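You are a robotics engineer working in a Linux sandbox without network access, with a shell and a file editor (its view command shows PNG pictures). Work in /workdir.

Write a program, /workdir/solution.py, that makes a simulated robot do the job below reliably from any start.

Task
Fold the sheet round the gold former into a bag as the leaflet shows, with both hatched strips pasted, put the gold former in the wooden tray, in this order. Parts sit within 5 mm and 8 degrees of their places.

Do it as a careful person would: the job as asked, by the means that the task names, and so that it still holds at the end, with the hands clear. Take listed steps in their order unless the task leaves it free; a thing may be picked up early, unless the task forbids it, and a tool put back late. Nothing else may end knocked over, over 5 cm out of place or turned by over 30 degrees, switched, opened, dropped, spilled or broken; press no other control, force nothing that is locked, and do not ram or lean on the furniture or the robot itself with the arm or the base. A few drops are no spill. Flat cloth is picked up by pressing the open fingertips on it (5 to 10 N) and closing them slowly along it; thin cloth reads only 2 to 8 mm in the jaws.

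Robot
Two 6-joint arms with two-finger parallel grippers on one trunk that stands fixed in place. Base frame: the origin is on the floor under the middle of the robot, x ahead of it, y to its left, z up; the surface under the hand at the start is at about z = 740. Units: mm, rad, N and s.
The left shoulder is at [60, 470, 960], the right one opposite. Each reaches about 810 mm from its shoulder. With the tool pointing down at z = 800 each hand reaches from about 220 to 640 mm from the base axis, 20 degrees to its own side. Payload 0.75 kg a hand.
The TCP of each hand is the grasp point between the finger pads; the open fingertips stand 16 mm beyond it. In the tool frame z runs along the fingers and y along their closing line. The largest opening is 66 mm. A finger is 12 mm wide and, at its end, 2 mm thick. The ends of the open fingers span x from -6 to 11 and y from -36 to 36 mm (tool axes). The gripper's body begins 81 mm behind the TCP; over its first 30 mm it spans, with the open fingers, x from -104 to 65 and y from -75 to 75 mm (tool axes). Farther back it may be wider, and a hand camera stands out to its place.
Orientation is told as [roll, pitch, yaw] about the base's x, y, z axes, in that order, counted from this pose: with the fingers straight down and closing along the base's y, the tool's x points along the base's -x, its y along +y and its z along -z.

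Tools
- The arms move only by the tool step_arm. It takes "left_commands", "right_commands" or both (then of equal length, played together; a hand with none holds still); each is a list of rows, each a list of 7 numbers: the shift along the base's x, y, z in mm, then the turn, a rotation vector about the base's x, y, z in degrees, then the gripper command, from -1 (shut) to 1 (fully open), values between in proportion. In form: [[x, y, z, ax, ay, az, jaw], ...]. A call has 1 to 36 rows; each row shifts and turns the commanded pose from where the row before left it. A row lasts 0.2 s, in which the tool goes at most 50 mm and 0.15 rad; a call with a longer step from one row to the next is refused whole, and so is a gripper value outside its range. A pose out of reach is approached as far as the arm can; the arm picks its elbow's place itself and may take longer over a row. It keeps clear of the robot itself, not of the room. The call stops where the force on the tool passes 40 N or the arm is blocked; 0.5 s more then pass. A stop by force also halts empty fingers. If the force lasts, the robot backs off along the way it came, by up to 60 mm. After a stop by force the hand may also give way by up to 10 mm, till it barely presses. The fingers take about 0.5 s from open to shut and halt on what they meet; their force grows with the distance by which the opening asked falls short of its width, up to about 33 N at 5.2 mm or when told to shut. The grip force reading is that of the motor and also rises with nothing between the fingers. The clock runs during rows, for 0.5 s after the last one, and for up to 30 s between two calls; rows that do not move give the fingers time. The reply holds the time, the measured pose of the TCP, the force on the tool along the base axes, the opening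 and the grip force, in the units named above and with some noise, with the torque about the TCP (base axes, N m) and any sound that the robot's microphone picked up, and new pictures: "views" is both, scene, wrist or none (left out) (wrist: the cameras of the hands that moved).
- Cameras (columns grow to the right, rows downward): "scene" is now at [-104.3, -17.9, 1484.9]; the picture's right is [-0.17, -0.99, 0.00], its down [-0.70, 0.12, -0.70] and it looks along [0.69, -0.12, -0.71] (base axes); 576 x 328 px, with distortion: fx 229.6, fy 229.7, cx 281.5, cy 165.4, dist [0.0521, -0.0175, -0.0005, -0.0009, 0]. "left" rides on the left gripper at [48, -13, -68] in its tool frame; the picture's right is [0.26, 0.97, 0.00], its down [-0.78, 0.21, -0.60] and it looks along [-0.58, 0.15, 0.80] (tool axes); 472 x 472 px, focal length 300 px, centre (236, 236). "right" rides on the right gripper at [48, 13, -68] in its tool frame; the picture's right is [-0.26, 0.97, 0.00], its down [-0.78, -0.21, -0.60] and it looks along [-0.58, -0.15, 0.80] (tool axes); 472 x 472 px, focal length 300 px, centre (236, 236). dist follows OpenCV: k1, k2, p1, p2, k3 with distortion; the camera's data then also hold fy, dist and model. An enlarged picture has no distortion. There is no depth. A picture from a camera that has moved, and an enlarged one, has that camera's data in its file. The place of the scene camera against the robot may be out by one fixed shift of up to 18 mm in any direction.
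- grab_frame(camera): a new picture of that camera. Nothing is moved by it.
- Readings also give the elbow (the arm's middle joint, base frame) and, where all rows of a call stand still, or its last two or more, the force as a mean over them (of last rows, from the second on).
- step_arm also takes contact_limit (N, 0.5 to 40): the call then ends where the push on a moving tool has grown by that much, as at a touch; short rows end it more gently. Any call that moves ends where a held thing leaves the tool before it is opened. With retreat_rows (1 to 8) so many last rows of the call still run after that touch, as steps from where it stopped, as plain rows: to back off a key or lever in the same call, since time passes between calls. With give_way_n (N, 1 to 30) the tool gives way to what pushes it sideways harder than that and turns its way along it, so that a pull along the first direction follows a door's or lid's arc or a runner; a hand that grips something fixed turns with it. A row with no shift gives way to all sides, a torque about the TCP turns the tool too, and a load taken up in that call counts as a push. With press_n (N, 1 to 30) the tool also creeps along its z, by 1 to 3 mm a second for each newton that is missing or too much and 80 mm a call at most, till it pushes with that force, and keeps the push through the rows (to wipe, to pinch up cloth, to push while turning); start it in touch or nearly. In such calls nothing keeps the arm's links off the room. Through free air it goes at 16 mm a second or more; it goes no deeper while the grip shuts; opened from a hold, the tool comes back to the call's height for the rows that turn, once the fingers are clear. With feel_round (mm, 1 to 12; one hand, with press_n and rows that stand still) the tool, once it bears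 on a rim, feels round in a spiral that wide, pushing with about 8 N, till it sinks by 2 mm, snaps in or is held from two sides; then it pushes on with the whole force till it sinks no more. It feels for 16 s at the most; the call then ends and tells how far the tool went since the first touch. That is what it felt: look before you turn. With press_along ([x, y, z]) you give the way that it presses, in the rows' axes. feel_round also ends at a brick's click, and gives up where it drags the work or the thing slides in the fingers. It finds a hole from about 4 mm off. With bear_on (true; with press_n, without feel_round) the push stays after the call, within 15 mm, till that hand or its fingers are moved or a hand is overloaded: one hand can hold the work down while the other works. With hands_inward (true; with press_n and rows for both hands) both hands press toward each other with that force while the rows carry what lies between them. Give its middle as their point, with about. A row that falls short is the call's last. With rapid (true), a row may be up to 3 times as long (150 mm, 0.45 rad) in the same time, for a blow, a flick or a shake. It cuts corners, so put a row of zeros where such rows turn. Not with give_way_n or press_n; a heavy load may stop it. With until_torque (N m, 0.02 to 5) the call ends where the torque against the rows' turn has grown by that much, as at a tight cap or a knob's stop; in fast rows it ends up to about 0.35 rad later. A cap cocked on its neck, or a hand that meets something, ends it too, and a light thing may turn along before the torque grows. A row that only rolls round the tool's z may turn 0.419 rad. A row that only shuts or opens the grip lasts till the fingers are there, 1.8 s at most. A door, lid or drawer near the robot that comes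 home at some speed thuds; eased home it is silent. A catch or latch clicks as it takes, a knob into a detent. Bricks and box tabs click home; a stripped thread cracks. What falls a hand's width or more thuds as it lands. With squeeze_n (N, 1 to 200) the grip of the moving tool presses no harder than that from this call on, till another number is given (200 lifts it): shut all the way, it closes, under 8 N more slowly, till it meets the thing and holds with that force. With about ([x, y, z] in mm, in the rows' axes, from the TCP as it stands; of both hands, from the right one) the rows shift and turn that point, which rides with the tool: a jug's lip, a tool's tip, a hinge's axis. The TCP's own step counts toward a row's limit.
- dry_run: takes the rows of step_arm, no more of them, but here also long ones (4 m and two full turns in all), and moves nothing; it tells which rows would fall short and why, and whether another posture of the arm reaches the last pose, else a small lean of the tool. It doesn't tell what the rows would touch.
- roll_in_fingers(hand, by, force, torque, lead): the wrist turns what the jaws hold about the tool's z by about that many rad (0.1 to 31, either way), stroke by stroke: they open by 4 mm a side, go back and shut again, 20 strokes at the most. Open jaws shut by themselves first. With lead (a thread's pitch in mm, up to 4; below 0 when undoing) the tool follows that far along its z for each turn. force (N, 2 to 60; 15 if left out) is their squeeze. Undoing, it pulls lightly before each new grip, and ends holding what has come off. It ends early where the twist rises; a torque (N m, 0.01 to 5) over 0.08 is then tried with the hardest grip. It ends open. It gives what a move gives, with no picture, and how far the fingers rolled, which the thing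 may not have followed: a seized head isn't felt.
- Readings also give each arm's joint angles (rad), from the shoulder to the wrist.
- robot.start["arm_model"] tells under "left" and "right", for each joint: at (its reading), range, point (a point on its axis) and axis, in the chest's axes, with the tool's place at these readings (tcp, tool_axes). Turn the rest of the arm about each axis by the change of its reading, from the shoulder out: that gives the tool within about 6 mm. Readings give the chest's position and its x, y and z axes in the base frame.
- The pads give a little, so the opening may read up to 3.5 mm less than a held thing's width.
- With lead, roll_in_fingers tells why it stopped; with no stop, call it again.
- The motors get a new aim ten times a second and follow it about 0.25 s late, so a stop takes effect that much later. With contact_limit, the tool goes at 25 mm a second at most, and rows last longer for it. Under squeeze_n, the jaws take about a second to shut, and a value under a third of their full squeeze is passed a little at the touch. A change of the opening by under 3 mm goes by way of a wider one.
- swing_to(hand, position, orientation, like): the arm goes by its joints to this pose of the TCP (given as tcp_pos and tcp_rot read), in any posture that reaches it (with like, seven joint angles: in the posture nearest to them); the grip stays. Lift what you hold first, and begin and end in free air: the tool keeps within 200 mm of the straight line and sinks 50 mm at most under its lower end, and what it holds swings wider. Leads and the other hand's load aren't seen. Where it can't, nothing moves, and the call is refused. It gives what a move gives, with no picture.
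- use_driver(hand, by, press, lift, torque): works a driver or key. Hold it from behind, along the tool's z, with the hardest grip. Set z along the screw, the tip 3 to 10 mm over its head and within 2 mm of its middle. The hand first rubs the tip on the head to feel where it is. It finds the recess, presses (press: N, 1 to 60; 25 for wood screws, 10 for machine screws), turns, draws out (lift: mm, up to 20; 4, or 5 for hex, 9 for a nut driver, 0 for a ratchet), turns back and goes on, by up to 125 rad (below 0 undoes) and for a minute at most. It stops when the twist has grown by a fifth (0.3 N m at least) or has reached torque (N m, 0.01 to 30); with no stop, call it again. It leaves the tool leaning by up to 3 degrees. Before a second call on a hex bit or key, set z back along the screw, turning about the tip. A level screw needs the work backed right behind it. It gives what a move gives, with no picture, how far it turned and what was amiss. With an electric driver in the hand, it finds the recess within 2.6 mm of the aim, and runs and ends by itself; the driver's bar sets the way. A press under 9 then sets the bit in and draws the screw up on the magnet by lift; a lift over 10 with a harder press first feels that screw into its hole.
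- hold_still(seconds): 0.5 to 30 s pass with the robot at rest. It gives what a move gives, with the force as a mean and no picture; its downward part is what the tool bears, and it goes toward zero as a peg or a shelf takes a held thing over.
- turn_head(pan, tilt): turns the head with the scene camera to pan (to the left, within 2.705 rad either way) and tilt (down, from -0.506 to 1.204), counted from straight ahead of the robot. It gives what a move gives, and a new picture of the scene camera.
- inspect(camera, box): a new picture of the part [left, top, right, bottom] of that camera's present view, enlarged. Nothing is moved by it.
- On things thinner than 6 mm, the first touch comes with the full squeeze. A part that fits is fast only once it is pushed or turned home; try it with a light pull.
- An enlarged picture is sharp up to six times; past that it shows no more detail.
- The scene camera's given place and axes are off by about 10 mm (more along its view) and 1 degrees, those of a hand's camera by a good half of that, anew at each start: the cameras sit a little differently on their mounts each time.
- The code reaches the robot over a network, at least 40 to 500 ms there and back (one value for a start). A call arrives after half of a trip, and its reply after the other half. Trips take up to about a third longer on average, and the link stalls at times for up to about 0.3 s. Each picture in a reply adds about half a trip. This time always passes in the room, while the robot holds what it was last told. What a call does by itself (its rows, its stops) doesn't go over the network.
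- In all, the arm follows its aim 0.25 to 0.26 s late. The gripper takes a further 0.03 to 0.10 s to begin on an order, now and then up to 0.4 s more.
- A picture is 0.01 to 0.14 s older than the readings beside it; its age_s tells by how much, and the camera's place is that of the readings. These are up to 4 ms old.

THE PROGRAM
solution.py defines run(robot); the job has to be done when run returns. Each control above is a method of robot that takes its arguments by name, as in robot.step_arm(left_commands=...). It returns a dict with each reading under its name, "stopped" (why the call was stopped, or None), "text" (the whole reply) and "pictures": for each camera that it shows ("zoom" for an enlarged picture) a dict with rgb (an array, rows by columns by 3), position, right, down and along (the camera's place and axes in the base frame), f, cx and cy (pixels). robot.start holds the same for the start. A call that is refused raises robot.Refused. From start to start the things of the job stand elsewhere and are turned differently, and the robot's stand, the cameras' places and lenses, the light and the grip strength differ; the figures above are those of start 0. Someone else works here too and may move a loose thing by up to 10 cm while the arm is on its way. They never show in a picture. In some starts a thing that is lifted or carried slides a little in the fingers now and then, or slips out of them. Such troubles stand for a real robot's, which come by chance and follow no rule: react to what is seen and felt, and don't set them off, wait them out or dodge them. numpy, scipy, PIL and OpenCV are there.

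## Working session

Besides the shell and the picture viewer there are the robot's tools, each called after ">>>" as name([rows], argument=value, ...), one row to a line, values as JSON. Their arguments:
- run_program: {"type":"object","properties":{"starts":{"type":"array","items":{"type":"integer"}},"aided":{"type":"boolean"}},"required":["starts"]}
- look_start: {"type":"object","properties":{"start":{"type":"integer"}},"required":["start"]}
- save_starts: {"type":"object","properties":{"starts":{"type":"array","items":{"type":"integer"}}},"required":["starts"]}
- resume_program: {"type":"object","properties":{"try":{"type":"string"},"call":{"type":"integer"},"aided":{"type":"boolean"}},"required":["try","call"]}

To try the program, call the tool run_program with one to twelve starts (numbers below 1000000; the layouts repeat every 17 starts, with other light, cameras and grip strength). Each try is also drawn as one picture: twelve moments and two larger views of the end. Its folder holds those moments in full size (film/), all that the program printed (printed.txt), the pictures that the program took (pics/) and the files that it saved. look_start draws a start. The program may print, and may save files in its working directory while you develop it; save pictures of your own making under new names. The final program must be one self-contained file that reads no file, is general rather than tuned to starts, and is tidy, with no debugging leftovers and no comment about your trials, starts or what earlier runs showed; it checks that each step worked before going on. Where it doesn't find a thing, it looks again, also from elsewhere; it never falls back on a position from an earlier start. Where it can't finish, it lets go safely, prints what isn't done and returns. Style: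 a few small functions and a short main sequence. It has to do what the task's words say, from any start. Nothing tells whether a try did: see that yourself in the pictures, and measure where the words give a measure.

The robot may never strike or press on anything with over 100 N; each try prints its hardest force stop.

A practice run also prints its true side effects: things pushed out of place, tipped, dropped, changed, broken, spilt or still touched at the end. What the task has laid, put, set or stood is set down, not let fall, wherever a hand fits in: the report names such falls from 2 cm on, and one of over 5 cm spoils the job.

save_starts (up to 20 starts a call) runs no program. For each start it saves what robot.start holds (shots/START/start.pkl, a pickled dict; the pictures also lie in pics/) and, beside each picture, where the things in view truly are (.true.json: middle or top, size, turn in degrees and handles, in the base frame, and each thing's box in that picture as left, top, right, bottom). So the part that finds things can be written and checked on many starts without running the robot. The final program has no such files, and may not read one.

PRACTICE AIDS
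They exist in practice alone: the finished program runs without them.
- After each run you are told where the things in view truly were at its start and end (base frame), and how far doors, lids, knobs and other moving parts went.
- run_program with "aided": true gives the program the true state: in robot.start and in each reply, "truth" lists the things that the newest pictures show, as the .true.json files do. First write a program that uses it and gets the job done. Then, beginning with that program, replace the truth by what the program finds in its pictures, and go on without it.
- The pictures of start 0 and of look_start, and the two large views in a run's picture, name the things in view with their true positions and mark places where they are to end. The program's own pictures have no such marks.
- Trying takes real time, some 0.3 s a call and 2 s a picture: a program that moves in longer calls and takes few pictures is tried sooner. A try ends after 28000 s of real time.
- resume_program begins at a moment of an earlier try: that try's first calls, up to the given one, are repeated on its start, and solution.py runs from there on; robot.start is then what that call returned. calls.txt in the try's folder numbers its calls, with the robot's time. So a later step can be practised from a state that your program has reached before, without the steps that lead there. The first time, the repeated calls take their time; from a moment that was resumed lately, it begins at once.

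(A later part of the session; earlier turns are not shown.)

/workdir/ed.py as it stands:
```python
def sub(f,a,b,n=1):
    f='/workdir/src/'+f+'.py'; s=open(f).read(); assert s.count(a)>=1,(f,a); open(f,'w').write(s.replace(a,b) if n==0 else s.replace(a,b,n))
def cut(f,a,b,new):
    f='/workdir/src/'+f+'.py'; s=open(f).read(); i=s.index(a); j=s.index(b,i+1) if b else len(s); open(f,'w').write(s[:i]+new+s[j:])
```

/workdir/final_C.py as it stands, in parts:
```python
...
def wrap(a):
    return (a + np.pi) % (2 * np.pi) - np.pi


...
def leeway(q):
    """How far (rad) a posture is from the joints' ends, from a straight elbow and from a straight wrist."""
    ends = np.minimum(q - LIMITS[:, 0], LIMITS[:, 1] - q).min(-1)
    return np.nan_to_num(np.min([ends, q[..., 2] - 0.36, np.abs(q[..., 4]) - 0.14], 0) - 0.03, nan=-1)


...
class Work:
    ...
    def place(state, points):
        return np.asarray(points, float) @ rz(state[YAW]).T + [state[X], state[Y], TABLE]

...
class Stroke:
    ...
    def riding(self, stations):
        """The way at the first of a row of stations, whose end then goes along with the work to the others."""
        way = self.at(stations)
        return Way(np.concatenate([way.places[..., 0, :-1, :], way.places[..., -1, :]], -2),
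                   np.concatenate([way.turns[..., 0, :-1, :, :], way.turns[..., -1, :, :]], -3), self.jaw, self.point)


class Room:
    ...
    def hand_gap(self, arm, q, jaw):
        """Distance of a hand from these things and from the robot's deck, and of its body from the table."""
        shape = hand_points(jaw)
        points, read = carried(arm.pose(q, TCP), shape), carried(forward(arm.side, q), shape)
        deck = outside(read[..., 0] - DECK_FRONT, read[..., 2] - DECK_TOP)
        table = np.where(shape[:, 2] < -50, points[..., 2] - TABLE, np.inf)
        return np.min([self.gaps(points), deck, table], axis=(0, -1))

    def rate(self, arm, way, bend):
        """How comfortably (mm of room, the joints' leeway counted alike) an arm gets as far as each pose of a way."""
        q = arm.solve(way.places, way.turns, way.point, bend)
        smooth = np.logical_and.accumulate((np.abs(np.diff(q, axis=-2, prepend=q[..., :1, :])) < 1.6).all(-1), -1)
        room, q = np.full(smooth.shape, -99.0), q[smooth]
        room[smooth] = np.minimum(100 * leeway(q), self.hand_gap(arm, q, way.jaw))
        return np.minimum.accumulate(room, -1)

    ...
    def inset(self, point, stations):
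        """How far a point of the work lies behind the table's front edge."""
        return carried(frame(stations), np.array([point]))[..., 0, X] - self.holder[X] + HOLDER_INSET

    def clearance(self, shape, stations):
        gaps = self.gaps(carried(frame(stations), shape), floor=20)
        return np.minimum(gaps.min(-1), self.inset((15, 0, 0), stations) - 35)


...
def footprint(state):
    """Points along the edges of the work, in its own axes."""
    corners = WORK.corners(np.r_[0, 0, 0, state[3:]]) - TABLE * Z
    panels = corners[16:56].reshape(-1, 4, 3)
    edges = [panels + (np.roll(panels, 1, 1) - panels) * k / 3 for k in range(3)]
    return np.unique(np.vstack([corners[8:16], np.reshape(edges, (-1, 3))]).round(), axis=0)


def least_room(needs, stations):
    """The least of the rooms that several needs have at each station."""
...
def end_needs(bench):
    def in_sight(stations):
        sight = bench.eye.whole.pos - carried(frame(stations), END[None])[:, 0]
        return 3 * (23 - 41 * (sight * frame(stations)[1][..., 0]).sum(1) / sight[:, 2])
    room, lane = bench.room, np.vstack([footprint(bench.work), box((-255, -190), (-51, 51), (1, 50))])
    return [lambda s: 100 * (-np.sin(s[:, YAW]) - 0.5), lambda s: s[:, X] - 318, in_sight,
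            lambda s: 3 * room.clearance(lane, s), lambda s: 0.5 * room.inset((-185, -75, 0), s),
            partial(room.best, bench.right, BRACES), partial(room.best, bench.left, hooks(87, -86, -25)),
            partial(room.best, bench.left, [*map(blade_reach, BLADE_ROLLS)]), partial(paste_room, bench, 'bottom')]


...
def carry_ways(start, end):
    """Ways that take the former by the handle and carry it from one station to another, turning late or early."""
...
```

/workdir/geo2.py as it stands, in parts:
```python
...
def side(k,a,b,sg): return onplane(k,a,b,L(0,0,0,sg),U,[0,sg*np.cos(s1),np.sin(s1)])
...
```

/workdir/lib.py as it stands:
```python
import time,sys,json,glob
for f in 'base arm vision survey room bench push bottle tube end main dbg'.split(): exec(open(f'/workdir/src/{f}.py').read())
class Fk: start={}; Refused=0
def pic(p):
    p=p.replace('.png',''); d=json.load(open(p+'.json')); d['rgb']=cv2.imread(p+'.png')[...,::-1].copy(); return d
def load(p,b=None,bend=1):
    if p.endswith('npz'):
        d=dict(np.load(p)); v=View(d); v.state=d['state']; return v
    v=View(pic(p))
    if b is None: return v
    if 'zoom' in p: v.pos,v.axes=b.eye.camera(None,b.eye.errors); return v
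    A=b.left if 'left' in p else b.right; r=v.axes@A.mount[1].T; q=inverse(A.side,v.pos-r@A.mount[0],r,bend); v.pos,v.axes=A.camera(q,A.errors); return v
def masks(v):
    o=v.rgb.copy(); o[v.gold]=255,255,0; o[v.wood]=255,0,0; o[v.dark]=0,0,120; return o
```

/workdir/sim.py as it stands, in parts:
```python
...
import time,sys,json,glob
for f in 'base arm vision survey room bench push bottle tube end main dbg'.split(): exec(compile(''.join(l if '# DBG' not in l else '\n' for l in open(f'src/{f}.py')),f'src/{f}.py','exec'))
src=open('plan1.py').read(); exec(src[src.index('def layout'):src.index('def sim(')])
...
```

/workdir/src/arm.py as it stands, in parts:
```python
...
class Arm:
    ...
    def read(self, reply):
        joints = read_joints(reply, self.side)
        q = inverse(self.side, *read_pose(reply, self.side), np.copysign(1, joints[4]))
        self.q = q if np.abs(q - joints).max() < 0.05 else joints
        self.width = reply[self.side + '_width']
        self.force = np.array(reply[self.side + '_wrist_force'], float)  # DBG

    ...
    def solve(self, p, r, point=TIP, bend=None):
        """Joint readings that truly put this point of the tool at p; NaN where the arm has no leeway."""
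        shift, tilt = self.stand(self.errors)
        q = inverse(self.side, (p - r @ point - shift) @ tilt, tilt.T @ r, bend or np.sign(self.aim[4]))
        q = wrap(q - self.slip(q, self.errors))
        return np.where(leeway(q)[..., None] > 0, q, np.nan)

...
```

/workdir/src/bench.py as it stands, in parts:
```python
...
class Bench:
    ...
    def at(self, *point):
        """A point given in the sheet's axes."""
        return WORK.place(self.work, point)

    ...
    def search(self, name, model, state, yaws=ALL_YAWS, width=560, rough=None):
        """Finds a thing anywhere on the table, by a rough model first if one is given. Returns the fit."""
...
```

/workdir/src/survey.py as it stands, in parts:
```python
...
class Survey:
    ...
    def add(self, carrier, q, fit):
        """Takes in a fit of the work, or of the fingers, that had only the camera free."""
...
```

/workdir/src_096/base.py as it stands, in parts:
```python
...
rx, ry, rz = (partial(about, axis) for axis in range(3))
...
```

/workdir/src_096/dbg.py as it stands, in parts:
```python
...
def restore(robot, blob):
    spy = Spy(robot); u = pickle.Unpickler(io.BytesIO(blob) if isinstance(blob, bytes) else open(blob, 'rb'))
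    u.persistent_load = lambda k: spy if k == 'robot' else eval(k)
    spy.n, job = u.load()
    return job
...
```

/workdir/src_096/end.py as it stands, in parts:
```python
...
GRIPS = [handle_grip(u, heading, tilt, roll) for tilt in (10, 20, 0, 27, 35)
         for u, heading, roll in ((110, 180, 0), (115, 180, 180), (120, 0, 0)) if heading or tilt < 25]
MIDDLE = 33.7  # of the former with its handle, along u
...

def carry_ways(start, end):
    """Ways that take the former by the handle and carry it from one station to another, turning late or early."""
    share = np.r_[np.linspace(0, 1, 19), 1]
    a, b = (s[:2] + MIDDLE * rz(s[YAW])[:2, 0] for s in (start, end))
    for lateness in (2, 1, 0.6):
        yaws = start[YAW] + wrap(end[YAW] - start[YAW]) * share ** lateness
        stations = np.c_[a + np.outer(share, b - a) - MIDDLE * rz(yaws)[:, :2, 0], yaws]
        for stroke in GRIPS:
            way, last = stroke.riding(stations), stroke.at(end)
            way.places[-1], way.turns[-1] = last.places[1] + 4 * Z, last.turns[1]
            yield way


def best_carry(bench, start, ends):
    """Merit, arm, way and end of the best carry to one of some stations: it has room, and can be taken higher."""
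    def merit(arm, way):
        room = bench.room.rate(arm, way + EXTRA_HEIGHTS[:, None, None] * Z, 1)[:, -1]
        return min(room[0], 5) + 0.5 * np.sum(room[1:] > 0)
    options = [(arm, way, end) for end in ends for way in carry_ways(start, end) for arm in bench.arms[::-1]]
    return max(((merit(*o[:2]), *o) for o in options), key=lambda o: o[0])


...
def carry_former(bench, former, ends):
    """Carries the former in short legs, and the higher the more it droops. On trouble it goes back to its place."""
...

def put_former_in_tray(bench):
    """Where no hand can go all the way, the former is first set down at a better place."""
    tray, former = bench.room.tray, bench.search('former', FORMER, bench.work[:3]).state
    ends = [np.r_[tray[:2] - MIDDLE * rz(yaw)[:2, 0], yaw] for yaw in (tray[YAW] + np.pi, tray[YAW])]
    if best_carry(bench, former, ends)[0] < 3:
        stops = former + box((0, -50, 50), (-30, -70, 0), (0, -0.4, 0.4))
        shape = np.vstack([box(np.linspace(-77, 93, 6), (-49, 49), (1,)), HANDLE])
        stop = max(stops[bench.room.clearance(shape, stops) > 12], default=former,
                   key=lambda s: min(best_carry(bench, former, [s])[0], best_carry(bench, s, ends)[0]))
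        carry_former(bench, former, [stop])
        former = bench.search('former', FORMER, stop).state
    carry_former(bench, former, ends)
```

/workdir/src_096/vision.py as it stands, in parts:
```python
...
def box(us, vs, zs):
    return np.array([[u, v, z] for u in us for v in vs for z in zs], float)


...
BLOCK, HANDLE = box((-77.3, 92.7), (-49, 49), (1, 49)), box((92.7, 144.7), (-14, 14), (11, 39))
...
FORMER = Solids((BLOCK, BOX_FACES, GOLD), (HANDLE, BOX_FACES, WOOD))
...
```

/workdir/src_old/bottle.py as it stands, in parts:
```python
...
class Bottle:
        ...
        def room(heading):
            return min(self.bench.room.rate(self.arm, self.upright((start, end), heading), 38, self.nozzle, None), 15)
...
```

>>> run_program(starts=[1043,1024], aided=true)

```text
start 1043: the program ran to its end; ended at 844 s after 365 calls; force stops 0; side effects: none; picture: runs/099_start1043/film.png
truly, at the start (base frame, mm): white scored sheet middle [387.0, 248.0, 740.0], turned -149.0 degrees; gold former middle [405.0, 219.0, 765.0], turned -149.0 degrees; tray top [366.0, -133.0, 745.0], turned -86.0 degrees; wooden tray middle [366.0, -133.0, 750.0], turned -86.0 degrees; white scored sheet right back flap middle [277.0, 180.0, 760.0], turned to 6.4 degrees (shut 90.0, open 0.0); paste bottle middle [330.0, 480.0, 821.0], turned -90.0 degrees; white scored sheet right side flap middle [323.0, 208.0, 746.0], turned to 11.4 degrees (shut 90.0, open 0.0); white scored sheet left point flap middle [447.0, 394.0, 759.0], turned to -0.0 degrees (shut 90.0, open 0.0); white scored sheet left tuck flap middle [404.0, 365.0, 745.0], turned to -0.0 degrees (shut 90.0, open 0.0); white scored sheet left back flap middle [498.0, 312.0, 760.0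], turned to 6.4 degrees (shut 90.0, open 0.0); white scored sheet bottom flap middle [335.0, 336.0, 748.0], turned to 19.9 degrees (shut 90.0, open 0.0); white scored sheet right point flap middle [229.0, 265.0, 759.0], turned to -0.0 degrees (shut 90.0, open 0.0); white scored sheet left side flap middle [452.0, 285.0, 745.0], turned to 11.4 degrees (shut 90.0, open 0.0); white scored sheet right tuck flap middle [276.0, 288.0, 746.0], turned to -0.0 degrees (shut 90.0, open 0.0); leaflet middle [651.0, 199.0, 873.0], turned -89.0 degrees
truly, at the end (base frame, mm): white scored sheet middle [445.0, 303.0, 740.0], turned 168.0 degrees; gold former middle [368.0, -133.0, 769.0], turned 94.0 degrees; paste bottle middle [332.0, 480.0, 821.0], turned -90.0 degrees; white scored sheet right point flap middle [442.0, 386.0, 776.0], turned to 88.8 degrees (shut 90.0, open 0.0); white scored sheet right tuck flap middle [426.0, 388.0, 766.0], turned to 88.7 degrees (shut 90.0, open 0.0); white scored sheet left point flap middle [483.0, 377.0, 774.0], turned to 88.9 degrees (shut 90.0, open 0.0); white scored sheet right back flap middle [427.0, 306.0, 792.0], turned to 88.5 degrees (shut 90.0, open 0.0); white scored sheet bottom flap middle [462.0, 383.0, 763.0], turned to 89.1 degrees (shut 90.0, open 0.0); white scored sheet left back flap middle [464.0, 298.0, 790.0], turned to 90.7 degrees (shut 90.0, open 0.0); white scored sheet left tuck flap middle [497.0, 373.0, 765.0], turned to 88.7 degrees (shut 90.0, open 0.0); white scored sheet right side flap middle [396.0, 312.0, 766.0], turned to 91.5 degrees (shut 90.0, open 0.0); white scored sheet left side flap middle [493.0, 291.0, 766.0], turned to 90.1 degrees (shut 90.0, open 0.0); finished printed bag middle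 [680.0, -280.0, 820.0], turned -107.0 degrees
truly, parts that move: white scored sheet right back flap turns from 90 (shut) to 0 (open) degrees: 6.4 at the start, 4.6 to 90 on the way, 88.5 at the end; white scored sheet right side flap turns from 90 (shut) to 0 (open) degrees: 11.4 at the start, 7 to 91.6 on the way, 91.5 at the end; white scored sheet left point flap turns from 90 (shut) to 0 (open) degrees: -0 at the start, -1.1 to 90.6 on the way, 88.9 at the end; white scored sheet left tuck flap turns from 90 (shut) to 0 (open) degrees: -0 at the start, -0 to 89.9 on the way, 88.7 at the end; white scored sheet left back flap turns from 90 (shut) to 0 (open) degrees: 6.4 at the start, 6.4 to 90.8 on the way, 90.7 at the end; white scored sheet bottom flap turns from 90 (shut) to 0 (open) degrees: 19.9 at the start, 16.1 to 89.1 on the way, 89.1 at the end; white scored sheet right point flap turns from 90 (shut) to 0 (open) degrees: -0 at the start, -0 to 90.6 on the way, 88.8 at the end; white scored sheet left side flap turns from 90 (shut) to 0 (open) degrees: 11.4 at the start, 11.4 to 91.7 on the way, 90.1 at the end
The bag is done

start 1024: the program ran to its end; ended at 1024 s after 499 calls; force stops 0; side effects: none; picture: runs/099_start1024/film.png
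truly, at the start (base frame, mm): white scored sheet middle [348.0, 166.0, 740.0], turned -94.0 degrees; gold former middle [381.0, 163.0, 765.0], turned -94.0 degrees; tray top [399.0, -83.0, 745.0], turned -95.0 degrees; white scored sheet right back flap middle [340.0, 37.0, 760.0], turned to 6.4 degrees (shut 90.0, open 0.0); wooden tray middle [399.0, -83.0, 750.0], turned -95.0 degrees; paste bottle middle [430.0, 430.0, 821.0], turned -90.0 degrees; white scored sheet right point flap middle [243.0, 45.0, 759.0], turned to -0.0 degrees (shut 90.0, open 0.0); white scored sheet right side flap middle [344.0, 91.0, 746.0], turned to 11.4 degrees (shut 90.0, open 0.0); white scored sheet right tuck flap middle [251.0, 97.0, 746.0], turned to -0.0 degrees (shut 90.0, open 0.0); white scored sheet bottom flap middle [245.0, 173.0, 748.0], turned to 19.9 degrees (shut 90.0, open 0.0); white scored sheet left back flap middle [357.0, 293.0, 760.0], turned to 6.4 degrees (shut 90.0, open 0.0); white scored sheet left side flap middle [354.0, 240.0, 745.0], turned to 11.4 degrees (shut 90.0, open 0.0); white scored sheet left point flap middle [261.0, 298.0, 759.0], turned to -0.0 degrees (shut 90.0, open 0.0); white scored sheet left tuck flap middle [261.0, 246.0, 745.0], turned to -0.0 degrees (shut 90.0, open 0.0); leaflet middle [764.0, 250.0, 873.0], turned -101.0 degrees
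truly, at the end (base frame, mm): white scored sheet middle [292.0, 294.0, 740.0], turned -148.0 degrees; gold former middle [418.0, 82.0, 764.0], turned -131.0 degrees; tray top [400.0, -86.0, 745.0], turned -95.0 degrees; paste bottle middle [430.0, 430.0, 821.0], turned -89.0 degrees; white scored sheet left back flap middle [308.0, 303.0, 790.0], turned to 90.1 degrees (shut 90.0, open 0.0); white scored sheet left point flap middle [267.0, 373.0, 774.0], turned to 90.0 degrees (shut 90.0, open 0.0); white scored sheet left tuck flap middle [281.0, 380.0, 765.0], turned to 89.2 degrees (shut 90.0, open 0.0); white scored sheet left side flap middle [335.0, 319.0, 766.0], turned to 90.7 degrees (shut 90.0, open 0.0); white scored sheet right back flap middle [276.0, 283.0, 791.0], turned to 89.9 degrees (shut 90.0, open 0.0); white scored sheet right point flap middle [232.0, 351.0, 776.0], turned to 90.0 degrees (shut 90.0, open 0.0); white scored sheet bottom flap middle [249.0, 363.0, 763.0], turned to 90.5 degrees (shut 90.0, open 0.0); white scored sheet right tuck flap middle [219.0, 341.0, 766.0], turned to 89.2 degrees (shut 90.0, open 0.0); white scored sheet right side flap middle [251.0, 266.0, 766.0], turned to 90.9 degrees (shut 90.0, open 0.0)
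truly, parts that move: white scored sheet right back flap turns from 90 (shut) to 0 (open) degrees: 6.4 at the start, 4.4 to 90.3 on the way, 89.9 at the end; white scored sheet right point flap turns from 90 (shut) to 0 (open) degrees: -0 at the start, -0 to 90.6 on the way, 90 at the end; white scored sheet right side flap turns from 90 (shut) to 0 (open) degrees: 11.4 at the start, 5.9 to 91 on the way, 90.9 at the end; white scored sheet right tuck flap turns from 90 (shut) to 0 (open) degrees: -0 at the start, -0 to 89.9 on the way, 89.2 at the end; white scored sheet bottom flap turns from 90 (shut) to 0 (open) degrees: 19.9 at the start, 15.4 to 90.5 on the way, 90.5 at the end; white scored sheet left back flap turns from 90 (shut) to 0 (open) degrees: 6.4 at the start, 6.4 to 90.2 on the way, 90.1 at the end; white scored sheet left side flap turns from 90 (shut) to 0 (open) degrees: 11.4 at the start, 11.4 to 91.8 on the way, 90.7 at the end; white scored sheet left point flap turns from 90 (shut) to 0 (open) degrees: -0 at the start, -0 to 90.6 on the way, 90 at the end
Trouble while putting the former in the tray: no room for the right hand
Trouble while putting the former in the tray: no room for the right hand
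Trouble while putting the former in the tray: no room for the right hand
Trouble while putting the former in the tray: no room for the right hand
Not done
```

```bash
cd /workdir; grep -v 'nozzle\|stage \|scan\|  blue\|band\|back {\|search holder\|search tray\|amiss\|^Trace\|^  File\|^    [a-z^~]' runs/099_start1024/log.txt | cut -c1-175 | grep -v '^    -\?[0-9]' | head -150; grep 'fingers\|released' runs/099_start1043/log.txt | cut -c1-220
```

```text
== look_round t=5 11 6 11 6 0 0 0 0 20 | sheet [348. 166.   0.] -4 t0 | former [347.3 163.    0. ] -4 t0   (8)
   search sheet 0.86 [347.3 179.7   0. ] fit 0.77 337 [343.9 179.3  -3.3]
0.92 [-12.7  22.8   1.3] 0.93 [2.4 3.8 3.3] 0.84 [11.1  2.7  5.7] 0.78 [-2.1  2.8 -1.3] 0.73 [ 0.5  0.8 -0.8] 0.71 [ 2.  -0.4 -0.2] 0.71 [-0.3 -1.8  1.5] 0.82 [-0.3 -0.2 -0.3]
   confirm 0.94 402 [-0.1 -0.   0. ]
   search sheet 0.87 [348.  167.3  -5. ] fit 0.94 408 [344.9 165.2  -3.8]
0.82 [-9.4  2.9  1. ] 0.85 [-0.4  1.6  1.7] 0.88 [ 1.6 -0.9 -0. ] 0.9 [-4.2 -1.4 -1.6] 0.91 [ 0.5 -0.8  0.1] 0.79 [0.4 1.8 2.1] 0.78 [-0.4  0.2  0. ] fingers 0.83
   confirm 0.94 402 [-0.1 -0.1 -0. ]
== gauging arms and cameras t=143 11 6 11 6 0 0 0 0 20 | sheet [ 0.9 -1.1  0. ] -0 t0 | former [ 0.3 -2.1  0. ] -0 t0   (37)
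   search sheet 0.86 [350.  169.2  -5. ] fit 0.93 406 [347.1 167.1  -3.5]
   stations 8.748365895585094 5.748365895585094 10 [2.6]
   plan 1 [346.3 185.5   8.5] [0. 0. 2. 2.]
   confirm 0.94 399 [-0.  -0.1 -0. ]
   pushed by left to [346.3 185.5   8.5]
   search sheet 0.93 [348.  174.6  15. ] fit 0.93 409 [347.8 175.1  12.1]
   stations 8.748365895585094 5.3483658955850935 12 [6.5]
== lay_out_sheet t=173 12 6 12 6 0 0 0 0 20 | sheet [-0.3 -2.1  0. ] -0 t0 | former [-0.  -1.2  0. ] -0 t0   (56)
   confirm 0.92 400 [0.1 0.1 0. ]
== pasting the side strip t=262 12 6 10 5 0 0 0 0 20 | sheet [-0.3 -2.1  0. ] -0 t0 | former [-0.  -1.2  0. ] -0 t0   (109)
   confirm 0.92 361 [-0.3 -0.2 -0.1]
released t=297 46 7 9 5 0 0 0 0 20 | sheet [ 0.1 -2.   0. ] -0 t0 | former [ 0.2 -2.3  0. ] -0 t0   (119)
   confirm 0.76 306 [-0.1  0.   0. ]
released t=337 50 7 43 7 0 0 0 0 20 | sheet [-0.7 -1.4  0. ] -0 t0 | former [-0.7 -2.   0. ] -0 t0   (130)
== raising the sides t=337 50 7 43 7 0 0 0 0 20 | sheet [-0.7 -1.4  0. ] -0 t0 | former [-0.7 -2.   0. ] -0 t0   (131)
   confirm 0.63 274 [0.1 0.2 0.1]
   mouth 83
== closing the back seam t=394 91 90 91 90 0 0 0 0 20 | sheet [ 0.5 -0.6  0. ] -0 t0 | former [-0.5 -1.   0. ] -0 t0   (147)
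   search sheet 0.82 [350.2 173.   15. ] fit 0.72 155 [350.5 176.2  13.2]
   stations 2.5127387983391998 -0.4872612016608002 3 [-72.8]
   plan 3 [354.9 142.3 -94.8] [24.9  1.   5.   8. ]
   confirm 0.74 153 [-0.1  0.   0. ]
   pushed by left to [337.  105.8 -34.8]
   search sheet 0.75 [341.6 107.3 -35. ] fit 0.7 171 [338.7 107.3 -34.2]
   stations 2.5127387983391998 -0.8872612016608002 5 [-242.6]
   plan 1 [381.8 144.5 -64.2] [0. 0. 3. 5.]
   confirm 0.66 97 [-0.2 -0.  -0. ]
   pushed by left to [381.8 144.5 -64.2]
   search sheet 0.8 [383.5 140.4 -65. ] fit 0.65 167 [383.2 142.7 -64.3]
   stations 2.5127387983391998 -1.2872612016608003 7 [-1.3]
   confirm 0.64 163 [-0.  -0.1 -0. ]
== hold_tube t=476 91 90 91 90 0 0 0 0 20 | sheet [ 1.1 -1.1  1. ] -1 t0 | former [ 1.  -0.6  0. ] -1 t0   (179)
   tip [-79.2  46.5  25. ] end z [0.7 1.1] F [-18.5  -3.4   3. ] [ 16.  -15.   -0.1] 0 17
seen 78 t=504 91 90 91 90 76 0 0 0 20 | sheet [ 2.5 -0.8  1. ] -1 t0 | former [ 1.  -0.9  0. ] -1 t0   (191)
   tip [-78.8 -45.6  25.4] end z [-0.6  1. ] F [-20.   -2.7   5. ] [ 16.  -13.   -0.2] 0 17
seen 78 t=525 91 90 91 90 79 84 0 0 20 | sheet [ 2.8 -1.1  2. ] 0 t0 | former [ 2.3 -1.6  1. ] 0 t0   (201)
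   tip [-79.9  24.3  45.4] end z [-1.1 -0.2] F [-21.9  -4.2   6.7] [ 18.2 -11.   -0.7] 0 21
seen 78 t=543 91 90 91 90 85 75 79 0 20 | sheet [ 1.9 -1.3  2. ] -0 t1 | former [ 1.3 -1.5  1. ] -0 t1   (211)
   tip [-79.6 -23.9  47.1] end z [-1.1 -0.8] F [-29.   -3.2   8.6] [18.4 -1.  -0.4] 0 23
seen 78 t=558 91 90 91 90 81 84 73 78 20 | sheet [ 2.3 -1.3  2. ] 0 t1 | former [ 1.7 -1.8  1. ] 0 t1   (219)
== folding tucks and points t=566 91 90 91 90 81 84 73 78 20 | sheet [ 2.3 -1.3  2. ] 0 t1 | former [ 1.7 -1.8  1. ] 0 t1   (221)
   confirm 0.75 207 [ 0.6 -1.4 -0.1]
   tip [-81.4   0.8  30.2] end z [2.3 4. ] F [-16.3  -2.4   4.1] [12.2 -9.9  1.6] 0 14
seen 90 t=681 91 90 91 90 89 89 90 90 90 | sheet [ 2.  -1.3  1. ] 0 t0 | former [ 1.9 -0.9  0. ] 0 t0   (289)
== pasting and closing the bottom t=690 91 90 91 90 89 89 90 90 90 | sheet [ 2.  -1.3  1. ] 0 t0 | former [ 1.9 -0.9  0. ] 0 t0   (291)
   mouth 83
   room 14.350812496819913 56.76070876636729
   room 17.99699158822436 60.27583255963239
off t=720 91 90 91 90 89 89 90 90 90 | sheet [-23.7   1.9   1. ] -2 t0 | former [1.7 0.1 0. ] -1 t0 tip [ 56.  -23.6  72.4] F [ 4.9 -0.4 -2. ] [-5.  14.  -0.2] (308)
   mouth 57
   room 21.218984189941168 53.957541507877835
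off t=784 91 90 91 90 89 89 90 90 90 | sheet [-190.2  -18.3    0. ] 6 t0 | former [ 1.3 -0.9  0. ] -1 t0 tip [-104.7   -6.6   62.1] F [-4.9  1.3 -1.1] [-0.7  2.2 -0.3] (344)
   mouth -77
== taking the bag off the former t=792 91 90 91 90 89 89 90 90 90 | sheet [-190.2  -18.3    0. ] 6 t0 | former [-0.  -1.4  0. ] -1 t0   (347)
== find_tray t=807 91 90 91 90 89 89 90 90 90 | sheet [-190.2  -18.3    0. ] 6 t0 | former [ 0.8  2.6 -1. ] -1 t0   (355)
   search former 0.93 [393.8 129.9 -65. ] fit 1.0 103 [395.1 131.9 -64.5]
   confirm 0.99 99 [0.  0.1 0.1]
   confirm 1.0 85 [-0.6  0.  -0.2]
   hang 0 -2 13358 36 (5, 31.0) [441.9  22.3 800.2]
   hang 0 -2 13345 39 (5, 34.0) [448.1  20.1 803.3]
   hang 0 -2 13402 35 (5, 31.0) [455.1  20.2 800.2]
   hang 4 0 13181 33 (5, 31.0) [458.9  17.9 800.4]
   hang 0 -2 12693 37 (5, 32.0) [466.4  19.2 801.8]
   hang 0 0 12673 38 (5, 33.0) [475.   19.6 802.2]
   hang 0 -2 13270 36 (5, 32.0) [484.2  22.8 800.8]
   confirm 1.0 106 [-0.3  2.3 -0.5]
   search former 0.91 [396.6  99.5 -40. ] fit 1.0 102 [394.9 104.2 -42.1]
Trouble while putting the former in the tray: no room for the right hand
               ~~~~~~~~~~~~~~^^^^^^^^^^^
<run_path>.Trouble: no room for the right hand

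TROUBLE t=857 91 90 91 90 89 89 90 90 90 | sheet [-190.2  -18.3    0. ] 6 t0 | former [24.1  2.4 -1. ] 21 t0   (387)
== find_tray t=862 91 90 91 90 89 89 90 90 90 | sheet [-190.2  -18.3    0. ] 6 t0 | former [24.1  2.4 -1. ] 21 t0   (392)
   search former 0.91 [396.8  99.4 -40. ] fit 1.0 102 [394.9 104.2 -42.1]
   confirm 0.99 101 [-0.2  0.  -0.1]
   confirm 0.98 90 [-0.3  0.3  0.4]
   hang 0 2 13196 37 (5, 30.0) [484.7  26.2 801.2]
   hang 0 0 13180 37 (5, 32.0) [484.2  25.8 802.3]
   hang 0 0 13253 38 (5, 32.0) [484.2  24.7 802.5]
   hang 0 2 13263 37 (5, 30.0) [483.5  25.5 800.6]
   hang 0 -2 13479 36 (5, 31.0) [484.   24.9 801.5]
   hang 0 2 13561 37 (5, 31.0) [483.6  24.4 801.5]
   hang 0 2 13317 38 (5, 31.0) [482.3  24.5 801.6]
   confirm 1.0 106 [-0.2 -0.   0.4]
   search former 0.91 [396.2 100.2 -40. ] fit 1.0 102 [394.7 104.1 -41.4]
Trouble while putting the former in the tray: no room for the right hand
               ~~~~~~~~~~~~~~^^^^^^^^^^^
<run_path>.Trouble: no room for the right hand

TROUBLE t=909 91 90 91 90 89 89 90 90 90 | sheet [-190.2  -18.3    0. ] 6 t0 | former [24.5  3.3 -1. ] 22 t0   (423)
== find_tray t=914 91 90 91 90 89 89 90 90 90 | sheet [-190.2  -18.3    0. ] 6 t0 | former [24.5  3.3 -1. ] 22 t0   (428)
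   search former 0.91 [396.3  99.6 -40. ] fit 1.0 102 [394.7 104.1 -41.4]
   confirm 0.99 101 [-0.2  0.  -0. ]
   confirm 0.98 91 [-0.5 -0.2  0.1]
   hang 0 0 13300 35 (5, 29.0) [483.3  24.9 800.6]
   hang 0 0 13208 32 (5, 27.0) [483.7  27.2 798.6]
   hang 0 2 13212 37 (5, 31.0) [484.1  25.5 802. ]
   hang 0 2 13275 37 (5, 31.0) [485.4  25.2 802.5]
   hang 0 0 13141 36 (5, 31.0) [485.1  25.7 802.5]
   hang 0 0 13391 40 (5, 35.0) [486.2  24.5 805.8]
   hang 0 2 13201 39 (4, 34.0) [486.7  23.8 804.8]
   confirm 1.0 106 [0.2 1.7 0.5]
   search former 0.91 [396.6 101.7 -40. ] fit 1.0 102 [395.  105.7 -40.8]
Trouble while putting the former in the tray: no room for the right hand
               ~~~~~~~~~~~~~~^^^^^^^^^^^
<run_path>.Trouble: no room for the right hand

TROUBLE t=964 91 90 91 90 89 89 90 90 90 | sheet [-190.2  -18.3    0. ] 6 t0 | former [22.7  4.2 -1. ] 23 t0   (460)
== find_tray t=969 91 90 91 90 89 89 90 90 90 | sheet [-190.2  -18.3    0. ] 6 t0 | former [22.7  4.2 -1. ] 23 t0   (465)
   search former 0.91 [396.9 101.5 -40. ] fit 1.0 103 [394.9 105.7 -40.8]
   confirm 1.0 103 [-0.  0.  0.]
   confirm 0.98 87 [-0.6 -0.1  0.2]
   hang 0 2 13268 40 (5, 34.0) [482.5  28.2 800.5]
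   hang 0 0 13386 40 (5, 35.0) [484.3  27.6 801.7]
   hang 0 2 13408 41 (5, 36.0) [484.4  27.2 802.1]
   hang 0 0 13251 40 (5, 34.0) [484.2  27.9 801.2]
   hang 0 2 13243 40 (5, 34.0) [484.1  28.3 800.4]
   hang 0 2 13255 40 (4, 34.0) [484.3  28.4 800.6]
   hang 0 0 13442 37 (5, 31.0) [483.2  28.9 798. ]
   confirm 1.0 106 [-1.8 -0.6  0.3]
   search former 0.91 [394.7 101.3 -40. ] fit 1.0 103 [393.1 105.1 -40.4]
Trouble while putting the former in the tray: no room for the right hand
               ~~~~~~~~~~~~~~^^^^^^^^^^^
<run_path>.Trouble: no room for the right hand

TROUBLE t=1019 91 90 91 90 89 89 90 90 90 | sheet [-190.2  -18.3    0. ] 6 t0 | former [21.8  2.4 -1. ] 23 t0   (497)
Not done
0.83 [15.2  8.   3.3] 0.91 [3.8 1.6 2.9] 0.9 [-5.1  2.3 -2.1] 0.84 [ 4.5 -1.3  2.6] 0.83 [-3.  -1.2  0.8] 0.86 [0.9 0.1 0.3] 0.7 [ 0.1 -0.2 -0.7] 0.86 [ 0.5  0.1 -0.8] 0.8 [-1.   0.2 -0.6] fingers 0.86
0.87 [-10.7  18.5   0.1] 0.82 [ -6.5   4.2 -14.7] 0.84 [-0.5  1.7 -0.3] 0.79 [ 3.5 -0.5  3.3] 0.8 [2.  0.2 1.5] 0.82 [ 0.2  1.6 -0.1] 0.91 [-0.5  1.9  0.3] fingers 0.84
released t=300 49 7 11 5 0 0 0 0 20 | sheet [ 2.4 -0.   0. ] -1 t0 | former [3.  0.5 0. ] -1 t0   (115)
released t=332 50 7 46 7 0 0 0 0 20 | sheet [3.  1.2 0. ] 1 t0 | former [3.5 0.7 0. ] 1 t0   (124)
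```

```bash
cd /workdir && ls runs/099_start1024/*.pkl | tr '\n' ' '; cat > t.py <<'E'
exec(open('lib.py').read())
import builtins; P=builtins.print
b=restore(Fk,'runs/099_start1024/k356.pkl'); tray=b.room.tray; P(tray*[1,1,57.3],b.room.back,b.right.errors[:6]*57.3)
ends = [np.r_[tray[:2] - MIDDLE * rz(yaw)[:2, 0], yaw] for yaw in (tray[YAW] + np.pi, tray[YAW])]
former=np.array([395.1,131.9,np.radians(-64.5)])
for end in ends:
    P('end',end*[1,1,57.3])
    for k,way in enumerate(list(carry_ways(former,end))[13:26]):
        for arm in b.arms[1:]:
          for bend in (1,-1):
            q=arm.solve(way.places,way.turns,way.point,bend); ok=np.isfinite(q).all(1)
            if ok.mean()<.5: continue
            g=np.array([b.room.hand_gap(arm,x,way.jaw) if o else np.nan for x,o in zip(q,ok)])
            P(k,arm.side[0],bend,'lee',(100*leeway(q))[[0,1,2,6,10,14,18,20,21]].round().astype(int),'gap',g[[0,1,2,6,10,14,18,20,21]].round())
E
python t.py
```

```text
runs/099_start1024/k009.pkl runs/099_start1024/k038.pkl runs/099_start1024/k057.pkl runs/099_start1024/k110.pkl runs/099_start1024/k132.pkl runs/099_start1024/k148.pkl runs/099_start1024/k180.pkl runs/099_start1024/k222.pkl runs/099_start1024/k292.pkl runs/099_start1024/k348.pkl runs/099_start1024/k356.pkl runs/099_start1024/k393.pkl runs/099_start1024/k429.pkl runs/099_start1024/k466.pkl [401.1 -85.8  -5.1] 540.0 [ 0.4 -0.5  0.3  0.1 -1.8 -3. ]
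end [434.7 -88.8 174.9]
0 r 1 lee [-100 -100 -100   38   56   53   63   62   55] gap [nan nan nan 30. 37. 44. 45. 45. 16.]
0 r -1 lee [-100 -100 -100    8 -100    4   19   21   10] gap [nan nan nan 30. nan 44. 45. 45. 16.]
1 r 1 lee [-100 -100 -100   40    4   44   63   63   56] gap [nan nan nan 32. 39. 42. 26. 26. 12.]
1 r -1 lee [-100 -100 -100    9 -100    5   19   21   11] gap [nan nan nan 32. nan 42. 26. 25. 12.]
2 r 1 lee [-100 -100 -100   19 -100   26   55   56   48] gap [nan nan nan 31. nan 46. 46. 46. 16.]
3 r 1 lee [-100 -100    1   45   31   31   53   63   57] gap [nan nan 42. 29. 38. 44. 44. 44. 15.]
3 r -1 lee [-100 -100    1   30    5   24   47   47   37] gap [nan nan 42. 29. 38. 44. 44. 44. 15.]
4 r 1 lee [-100 -100    3   46   15   30   53   63   57] gap [nan nan 44. 32. 40. 26.  1.  1. -1.]
4 r -1 lee [-100 -100    3   31    5   23   47   47   37] gap [nan nan 44. 32. 40. 26.  2. -0. -1.]
5 r 1 lee [-100 -100 -100 -100 -100   23   47   50   41] gap [nan nan nan nan nan 45. 45. 45. 15.]
6 r 1 lee [-100 -100 -100   29   47   57   60   60   52] gap [nan nan nan 32. 38. 45. 46. 46. 17.]
7 r 1 lee [-100 -100 -100   30 -100   32   60   60   52] gap [nan nan nan 32. nan 45. 47. 47. 17.]
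8 r 1 lee [-100 -100 -100   32 -100   33   61   61   53] gap [nan nan nan 33. nan 47. 47. 47. 17.]
9 r 1 lee [   4 -100    6   47   12   18   51   62   56] gap [45. nan 38. 29. 38. 44. 40. 39. 14.]
9 r -1 lee [   4 -100    6   45    6   12   45   61   55] gap [45. nan 38. 29. 38. 44. 40. 39. 14.]
10 r 1 lee [   6 -100    7   48   11   18   51   62   56] gap [47. nan 40. 32. 40. 23. -7. -8. -6.]
10 r -1 lee [   6 -100    7   44    5   12   45   62   55] gap [47. nan 40. 32. 40. 23. -7. -8. -6.]
11 r 1 lee [   9    1    8   45 -100   16   54   60   54] gap [40. 15. 32. 29. nan 44. 25. 24. 14.]
11 r -1 lee [   9    1    8   38 -100    9   47   60   54] gap [40. 15. 32. 29. nan 44. 25. 24. 14.]
12 r 1 lee [  10    2    8   45 -100   16   54   60   55] gap [ 41.  17.  33.  33.  nan  -1.  -8.  -9. -17.]
12 r -1 lee [  10    2    8   38 -100   10   48   60   55] gap [ 41.  17.  33.  33.  nan  -1.  -8.  -9. -17.]
end [367.5 -82.8  -5.1]
2 r 1 lee [-100 -100 -100 -100    1   15   24   28   28] gap [nan nan nan nan 28. 22. 20. 18. 16.]
5 r 1 lee [-100 -100 -100 -100    2   20   32   36   34] gap [nan nan nan nan 31. 28. 25. 26. 15.]
5 r -1 lee [-100 -100 -100 -100    2   15   14   12   25] gap [nan nan nan nan 31. 28. 25. 26. 15.]
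6 r 1 lee [-100 -100 -100 -100 -100    9   16   20   22] gap [nan nan nan nan nan 31. 29. 32. 17.]
7 r 1 lee [-100 -100 -100 -100 -100    7   14   18   20] gap [nan nan nan nan nan 20. 18. 19. 17.]
```

```bash
cd /workdir && cat > t.py <<'E'
exec(open('lib.py').read())
import builtins; P=builtins.print
b=restore(Fk,'runs/099_start1024/k148.pkl')
grid = np.array(np.meshgrid(np.arange(304, 521, 6.5), np.arange(90, 200, 6.5), np.radians(np.r_[-130:-45:4]))).reshape(3, -1).T
N=end_needs(b); r=least_room(N,grid); o=np.argsort(-r)[:200]; P([(t,(r>t).sum()) for t in (-4,0,2,4,6)])
R=np.array([n(grid[o]) for n in N]).T; P('yaw x sight lane edge brace hook blade paste')
seen=set()
for g,x in zip(grid[o],R):
    k=round(g[2]*57.3)
    if k not in seen: seen.add(k); P(g*[1,1,57.3],x.round())
E
python t.py
```

```text
[(-4, np.int64(228)), (0, np.int64(32)), (2, np.int64(14)), (4, np.int64(5)), (6, np.int64(2))]
yaw x sight lane edge brace hook blade paste
[330.  148.5 -94. ] [50. 12. 27. 11. 30. 13. 15.  7. 43.]
[427.5 135.5 -74. ] [ 46. 110.  62.   9.  48.   7.  47.  10.  44.]
[323.5 148.5 -98. ] [49.  6. 22.  7. 34. 12. 11. 11. 43.]
[ 323.5  148.5 -102. ] [48.  6. 17. 11. 40. 11. 10.  7. 43.]
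[323.5 148.5 -90. ] [50.  6. 33. 11. 20. 12. 12.  3. 42.]
[395. 129. -66.] [41. 77. 74.  3. 22.  4. 28.  3. 43.]
[369. 142. -86.] [50. 51. 40.  3. 37.  9. 30.  3. 42.]
[382. 129. -62.] [38. 64. 79. 13. 11.  3. 13.  3. 42.]
[382.  135.5 -70. ] [44. 64. 66.  9. 20.  5. 23.  2. 43.]
[453.5 135.5 -78. ] [ 48. 136.  56.   9.  67.   1.  42.   5.  43.]
[434.  135.5 -82. ] [ 49. 116.  48.   1.  63.   7.  40.   3.  44.]
[ 362.5  142.  -110. ] [44. 44.  7.  6. 74.  8. 16.  0. 43.]
[ 349.5  135.5 -118. ] [38. 32. -0. -0. 81.  4.  4. 16. 49.]
[ 317.  155. -106.] [46. -1. 12. 21. 44. 12. -1. -0. 44.]
[ 375.5  135.5 -114. ] [41. 58.  2. -3. 87.  3. 19.  1. 47.]
```

```bash
cd /workdir && sed "s/l if '# DBG' not in l else/l if '# DBG' not in l or \"'   stations\" in l or \"'   plan\" in l else/" sim.py > simv.py && time python simv.py 616
```

```text
   stations 6.2399109528319885 3.2399109528319885 16 [-2.]
   plan 1 [343.5 157.5  -2.3] [0. 0. 4. 1.]
   stations 6.2399109528319885 2.8399109528319886 22 [1.3]
   plan 1 [342.8 179.7   9.9] [0. 0. 2. 2.]
   stations 6.2399109528319885 2.4399109528319887 29 [4.1]
   stations -1.7030198605315263 -4.703019860531526 1 [-66.9]
   stations -1.7030198605315263 -8.703019860531526 53 [-66.9]
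   stations -1.7030198605315263 -12.703019860531526 175 [-66.9]
   stations -1.7030198605315263 -16.703019860531526 294 [-66.9]
   stations -1.7030198605315263 -20.703019860531526 580 [-66.9]
   stations -1.7030198605315263 -24.703019860531526 662 [-66.9]
   stations -1.7030198605315263 -28.703019860531526 1021 [-66.9]
   stations -1.7030198605315263 -32.703019860531526 1066 [-66.9]
   stations -1.7030198605315263 -36.703019860531526 1103 [-66.9]
   stations -1.7030198605315263 -40.703019860531526 1129 [-66.9]
   stations -1.7030198605315263 -44.703019860531526 1195 [-66.9]
   stations -1.7030198605315263 -48.703019860531526 1243 [-66.9]
   stations -1.7030198605315263 -52.703019860531526 1269 [-66.9]
   stations -1.7030198605315263 -56.703019860531526 1286 [-66.9]
   stations -1.7030198605315263 -60.703019860531526 2391 [-66.9]
   stations -1.7030198605315263 -64.70301986053153 2422 [-66.9]
   stations -1.7030198605315263 -68.70301986053153 2458 [-66.9]
   stations -1.7030198605315263 -72.70301986053153 2469 [-66.9]
   stations -1.7030198605315263 -76.70301986053153 2490 [-66.9]
   stations -1.7030198605315263 -80.70301986053153 2498 [-66.9]
   stations -1.7030198605315263 -84.70301986053153 2547 [-66.9]
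   stations -1.7030198605315263 -88.70301986053153 2598 [-66.9]
   stations -1.7030198605315263 -92.70301986053153 2598 [-66.9]
   stations -1.7030198605315263 -96.70301986053153 2598 [-66.9]
   stations -1.7030198605315263 -100.70301986053153 2860 [-66.9]
   stations -1.7030198605315263 -104.70301986053153 2879 [-66.9]
616 4 FAIL the work cannot be pushed to where the hands can get at it hold_tube/arrange pp[342 176  10] gap 4  170s
real	2m23.590s
user	2m23.336s
sys	0m0.330s
```

```bash
cd /workdir && python - <<'E'
from ed import *
sub('end',"""    room, lane = bench.room, np.vstack([footprint(bench.work), box((-255, -190), (-51, 51), (1, 50))])
    return [lambda s: 100 * (-np.sin(s[:, YAW]) - 0.5), lambda s: s[:, X] - 318, in_sight,
            lambda s: 3 * room.clearance(lane, s), lambda s: 0.5 * room.inset((-185, -75, 0), s),
""","""
    def clear_lane(stations):
        lane = np.vstack([footprint(bench.work), box((-255, -190), (-51, 51), (1, 50))])
        return np.interp(room.clearance(lane, stations), (-99, -6, 0, 9), (-99, -4, 0, 27))
    room = bench.room
    return [lambda s: 100 * (-np.sin(s[:, YAW]) - 0.5), lambda s: s[:, X] - 318, in_sight, clear_lane,
            lambda s: 0.5 * room.inset((-185, -75, 0), s),
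""")
E
(timeout 200 python simv.py 616 | tail -12) & cat > t.py <<'E'
exec(open('lib.py').read())
import builtins; P=builtins.print
b=restore(Fk,'runs/099_start1024/k148.pkl'); tray=b.room.tray
ends = [np.r_[tray[:2] - MIDDLE * rz(yaw)[:2, 0], yaw] for yaw in (tray[YAW] + np.pi, tray[YAW])]
grid = np.array(np.meshgrid(np.arange(304, 521, 6.5), np.arange(90, 200, 6.5), np.radians(np.r_[-130:-45:4]))).reshape(3, -1).T
r=least_room(end_needs(b),grid); rng=np.random.default_rng(0); G=grid[r>-3]; G=G[rng.choice(len(G),40)]
G[:,:2]+=rz(G[:,2])[:,:2,0]*rng.uniform(-10,25,(40,1)); G[0]=395.1,131.9,np.radians(-64.5); G=G[np.argsort(G[:,2])]; np.save('/tmp/G.npy',G)
for g in G:
    out=[]
    for hump in ((0,0,0),(0,0,60),(-50,-50,0),(50,0,0),(-60,0,0)):
        best=-99
        for end in ends:
            for w in carry_ways(g,end):
                w=w+np.r_[0,0,np.sin(np.pi*np.linspace(0,1,19)),0][:,None]*hump
                best=max(best,b.room.rate(b.right,w,1)[-1])
        out.append(round(best))
    if out[0]<5: P((g*[1,1,57.3]).round(),out)
E
python t.py; wait
```

```text
   plan 1 [342.8 179.7   9.9] [0. 0. 2. 2.]
   stations 6.2399109528319885 2.4399109528319887 29 [4.1]
   stations -1.1813077246146881 -4.181307724614689 21 [-66.9]
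   plan 3 [315.4 151.7 -98.3] [28.5  5.   4.  10. ]
   stations -1.1813077246146881 -4.581307724614689 22 [-66.3]
   plan 2 [316.6 150.9 -98.6] [30.6  0.   3.   9. ]
   stations -1.1813077246146881 -4.981307724614689 23 [-99.]
   plan 1 [330.2 148.5 -92.5] [36.1  0.   5.   8. ]
   stations -1.1813077246146881 -5.38130772461469 29 [-5.3]
   plan 1 [338.8 148.6 -91.5] [25.7  0.   1.   1. ]
   stations -1.1813077246146881 -5.78130772461469 32 [-3.9]
616 4 ok pp[342 176  10]pppp[337 147 -91][337 157 -91]m6.5 gap -6 left:close_bottom/fold_flaps/<genexpr>/<genexpr>/fold_flap/follow/move 542s
[362. 118. -90.] [3, 3, 3, 3, 3]
[432. 115. -78.] [3, 4, 3, 3, 3]
[427. 131. -74.] [4, 6, 4, 4, 4]
[421. 141. -74.] [2, 6, 2, 2, 2]
[415. 146. -74.] [2, 7, 2, 2, 2]
[440. 114. -74.] [3, 3, 3, 3, 3]
[382. 105. -74.] [3, 3, 3, 3, 3]
[431. 116. -74.] [4, 5, 4, 4, 4]
[422. 119. -70.] [3, 5, 2, 3, 3]
[389. 110. -70.] [2, 2, 1, 2, 2]
[419. 111. -70.] [3, 3, 3, 3, 3]
[395. 132. -65.] [-99, 1, -99, -99, -99]
[400. 101. -62.] [-2, 1, -2, -2, -2]
```

```bash
cd /workdir && python - <<'E'
from ed import *
cut('end','def carry_ways(start, end):','def best_carry(','''def carry_ways(start, end):
    """Ways that carry the former by its handle between two stations: level or in an arch, turning late or early."""
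    share = np.r_[np.linspace(0, 1, 19), 1]
    a, b = (s[:2] + MIDDLE * rz(s[YAW])[:2, 0] for s in (start, end))
    for arch, lateness, stroke in product((0, 60), (2, 1, 0.6), GRIPS):
        yaws = start[YAW] + wrap(end[YAW] - start[YAW]) * share ** lateness
        way = stroke.riding(np.c_[a + np.outer(share, b - a) - MIDDLE * rz(yaws)[:, :2, 0], yaws])
        way.places[2:, 2] += arch * np.sin(np.pi * share)
        way.places[-1], way.turns[-1] = stroke.at(end).places[1] + 4 * Z, stroke.at(end).turns[1]
        yield way


''')
s=open('src/end.py').read(); i=s.index('def put_former_in_tray')
s=s[:i]+'''def put_former_in_tray(bench):
    """Where no hand can go all the way, the former is first set down at a better place."""
    tray, former = bench.room.tray, bench.search('former', FORMER, bench.work[:3]).state
    ends = [np.r_[tray[:2] - MIDDLE * rz(yaw)[:2, 0], yaw] for yaw in (tray[YAW] + np.pi, tray[YAW])]
    if best_carry(bench, former, ends)[0] < 0:
        stops = former + box((0, -50, 50), (-30, 0, -70, 25), (0, -0.4, 0.4, -0.8, 0.8))
        shape = np.vstack([box(np.linspace(-77, 93, 6), (-49, 49), (1,)), HANDLE])
        for stop in stops[bench.room.clearance(shape, stops) > 8]:
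            if best_carry(bench, former, [stop])[0] > 0 and best_carry(bench, stop, ends)[0] > 4:
                carry_former(bench, former, [stop])
                former = bench.search('former', FORMER, stop).state
                break
    carry_former(bench, former, ends)
'''
open('src/end.py','w').write(s)
E
cat > t.py <<'E'
exec(open('lib.py').read())
import builtins; P=builtins.print
b=restore(Fk,'runs/099_start1024/k148.pkl'); tray=b.room.tray
ends = [np.r_[tray[:2] - MIDDLE * rz(yaw)[:2, 0], yaw] for yaw in (tray[YAW] + np.pi, tray[YAW])]
t=time.time(); G=np.load('/tmp/G.npy')[-22:]; G=np.vstack([G,[394.9,104.2,np.radians(-42.1)],[382,142,-1.05],[382,135,-1.0],[390,150,-1.13]])
P([round(float(best_carry(b,g,ends)[0]),1) for g in G],(time.time()-t)/len(G))
E
python t.py; ./dev.sh "" 099_start1024/k348
```

```text
[6.5, 6.5, 6.5, 5.5, 6.5, 6.5, 6.5, 6.5, 6.5, 4.5, 4.6, 6.0, 6.5, 6.5, 6.5, 3.6, 6.5, 3.8, 6.5, 6.0, 1.8, 2.0, -99.0, -99.0, -99.0, -98.5] 0.4152622681397658
```

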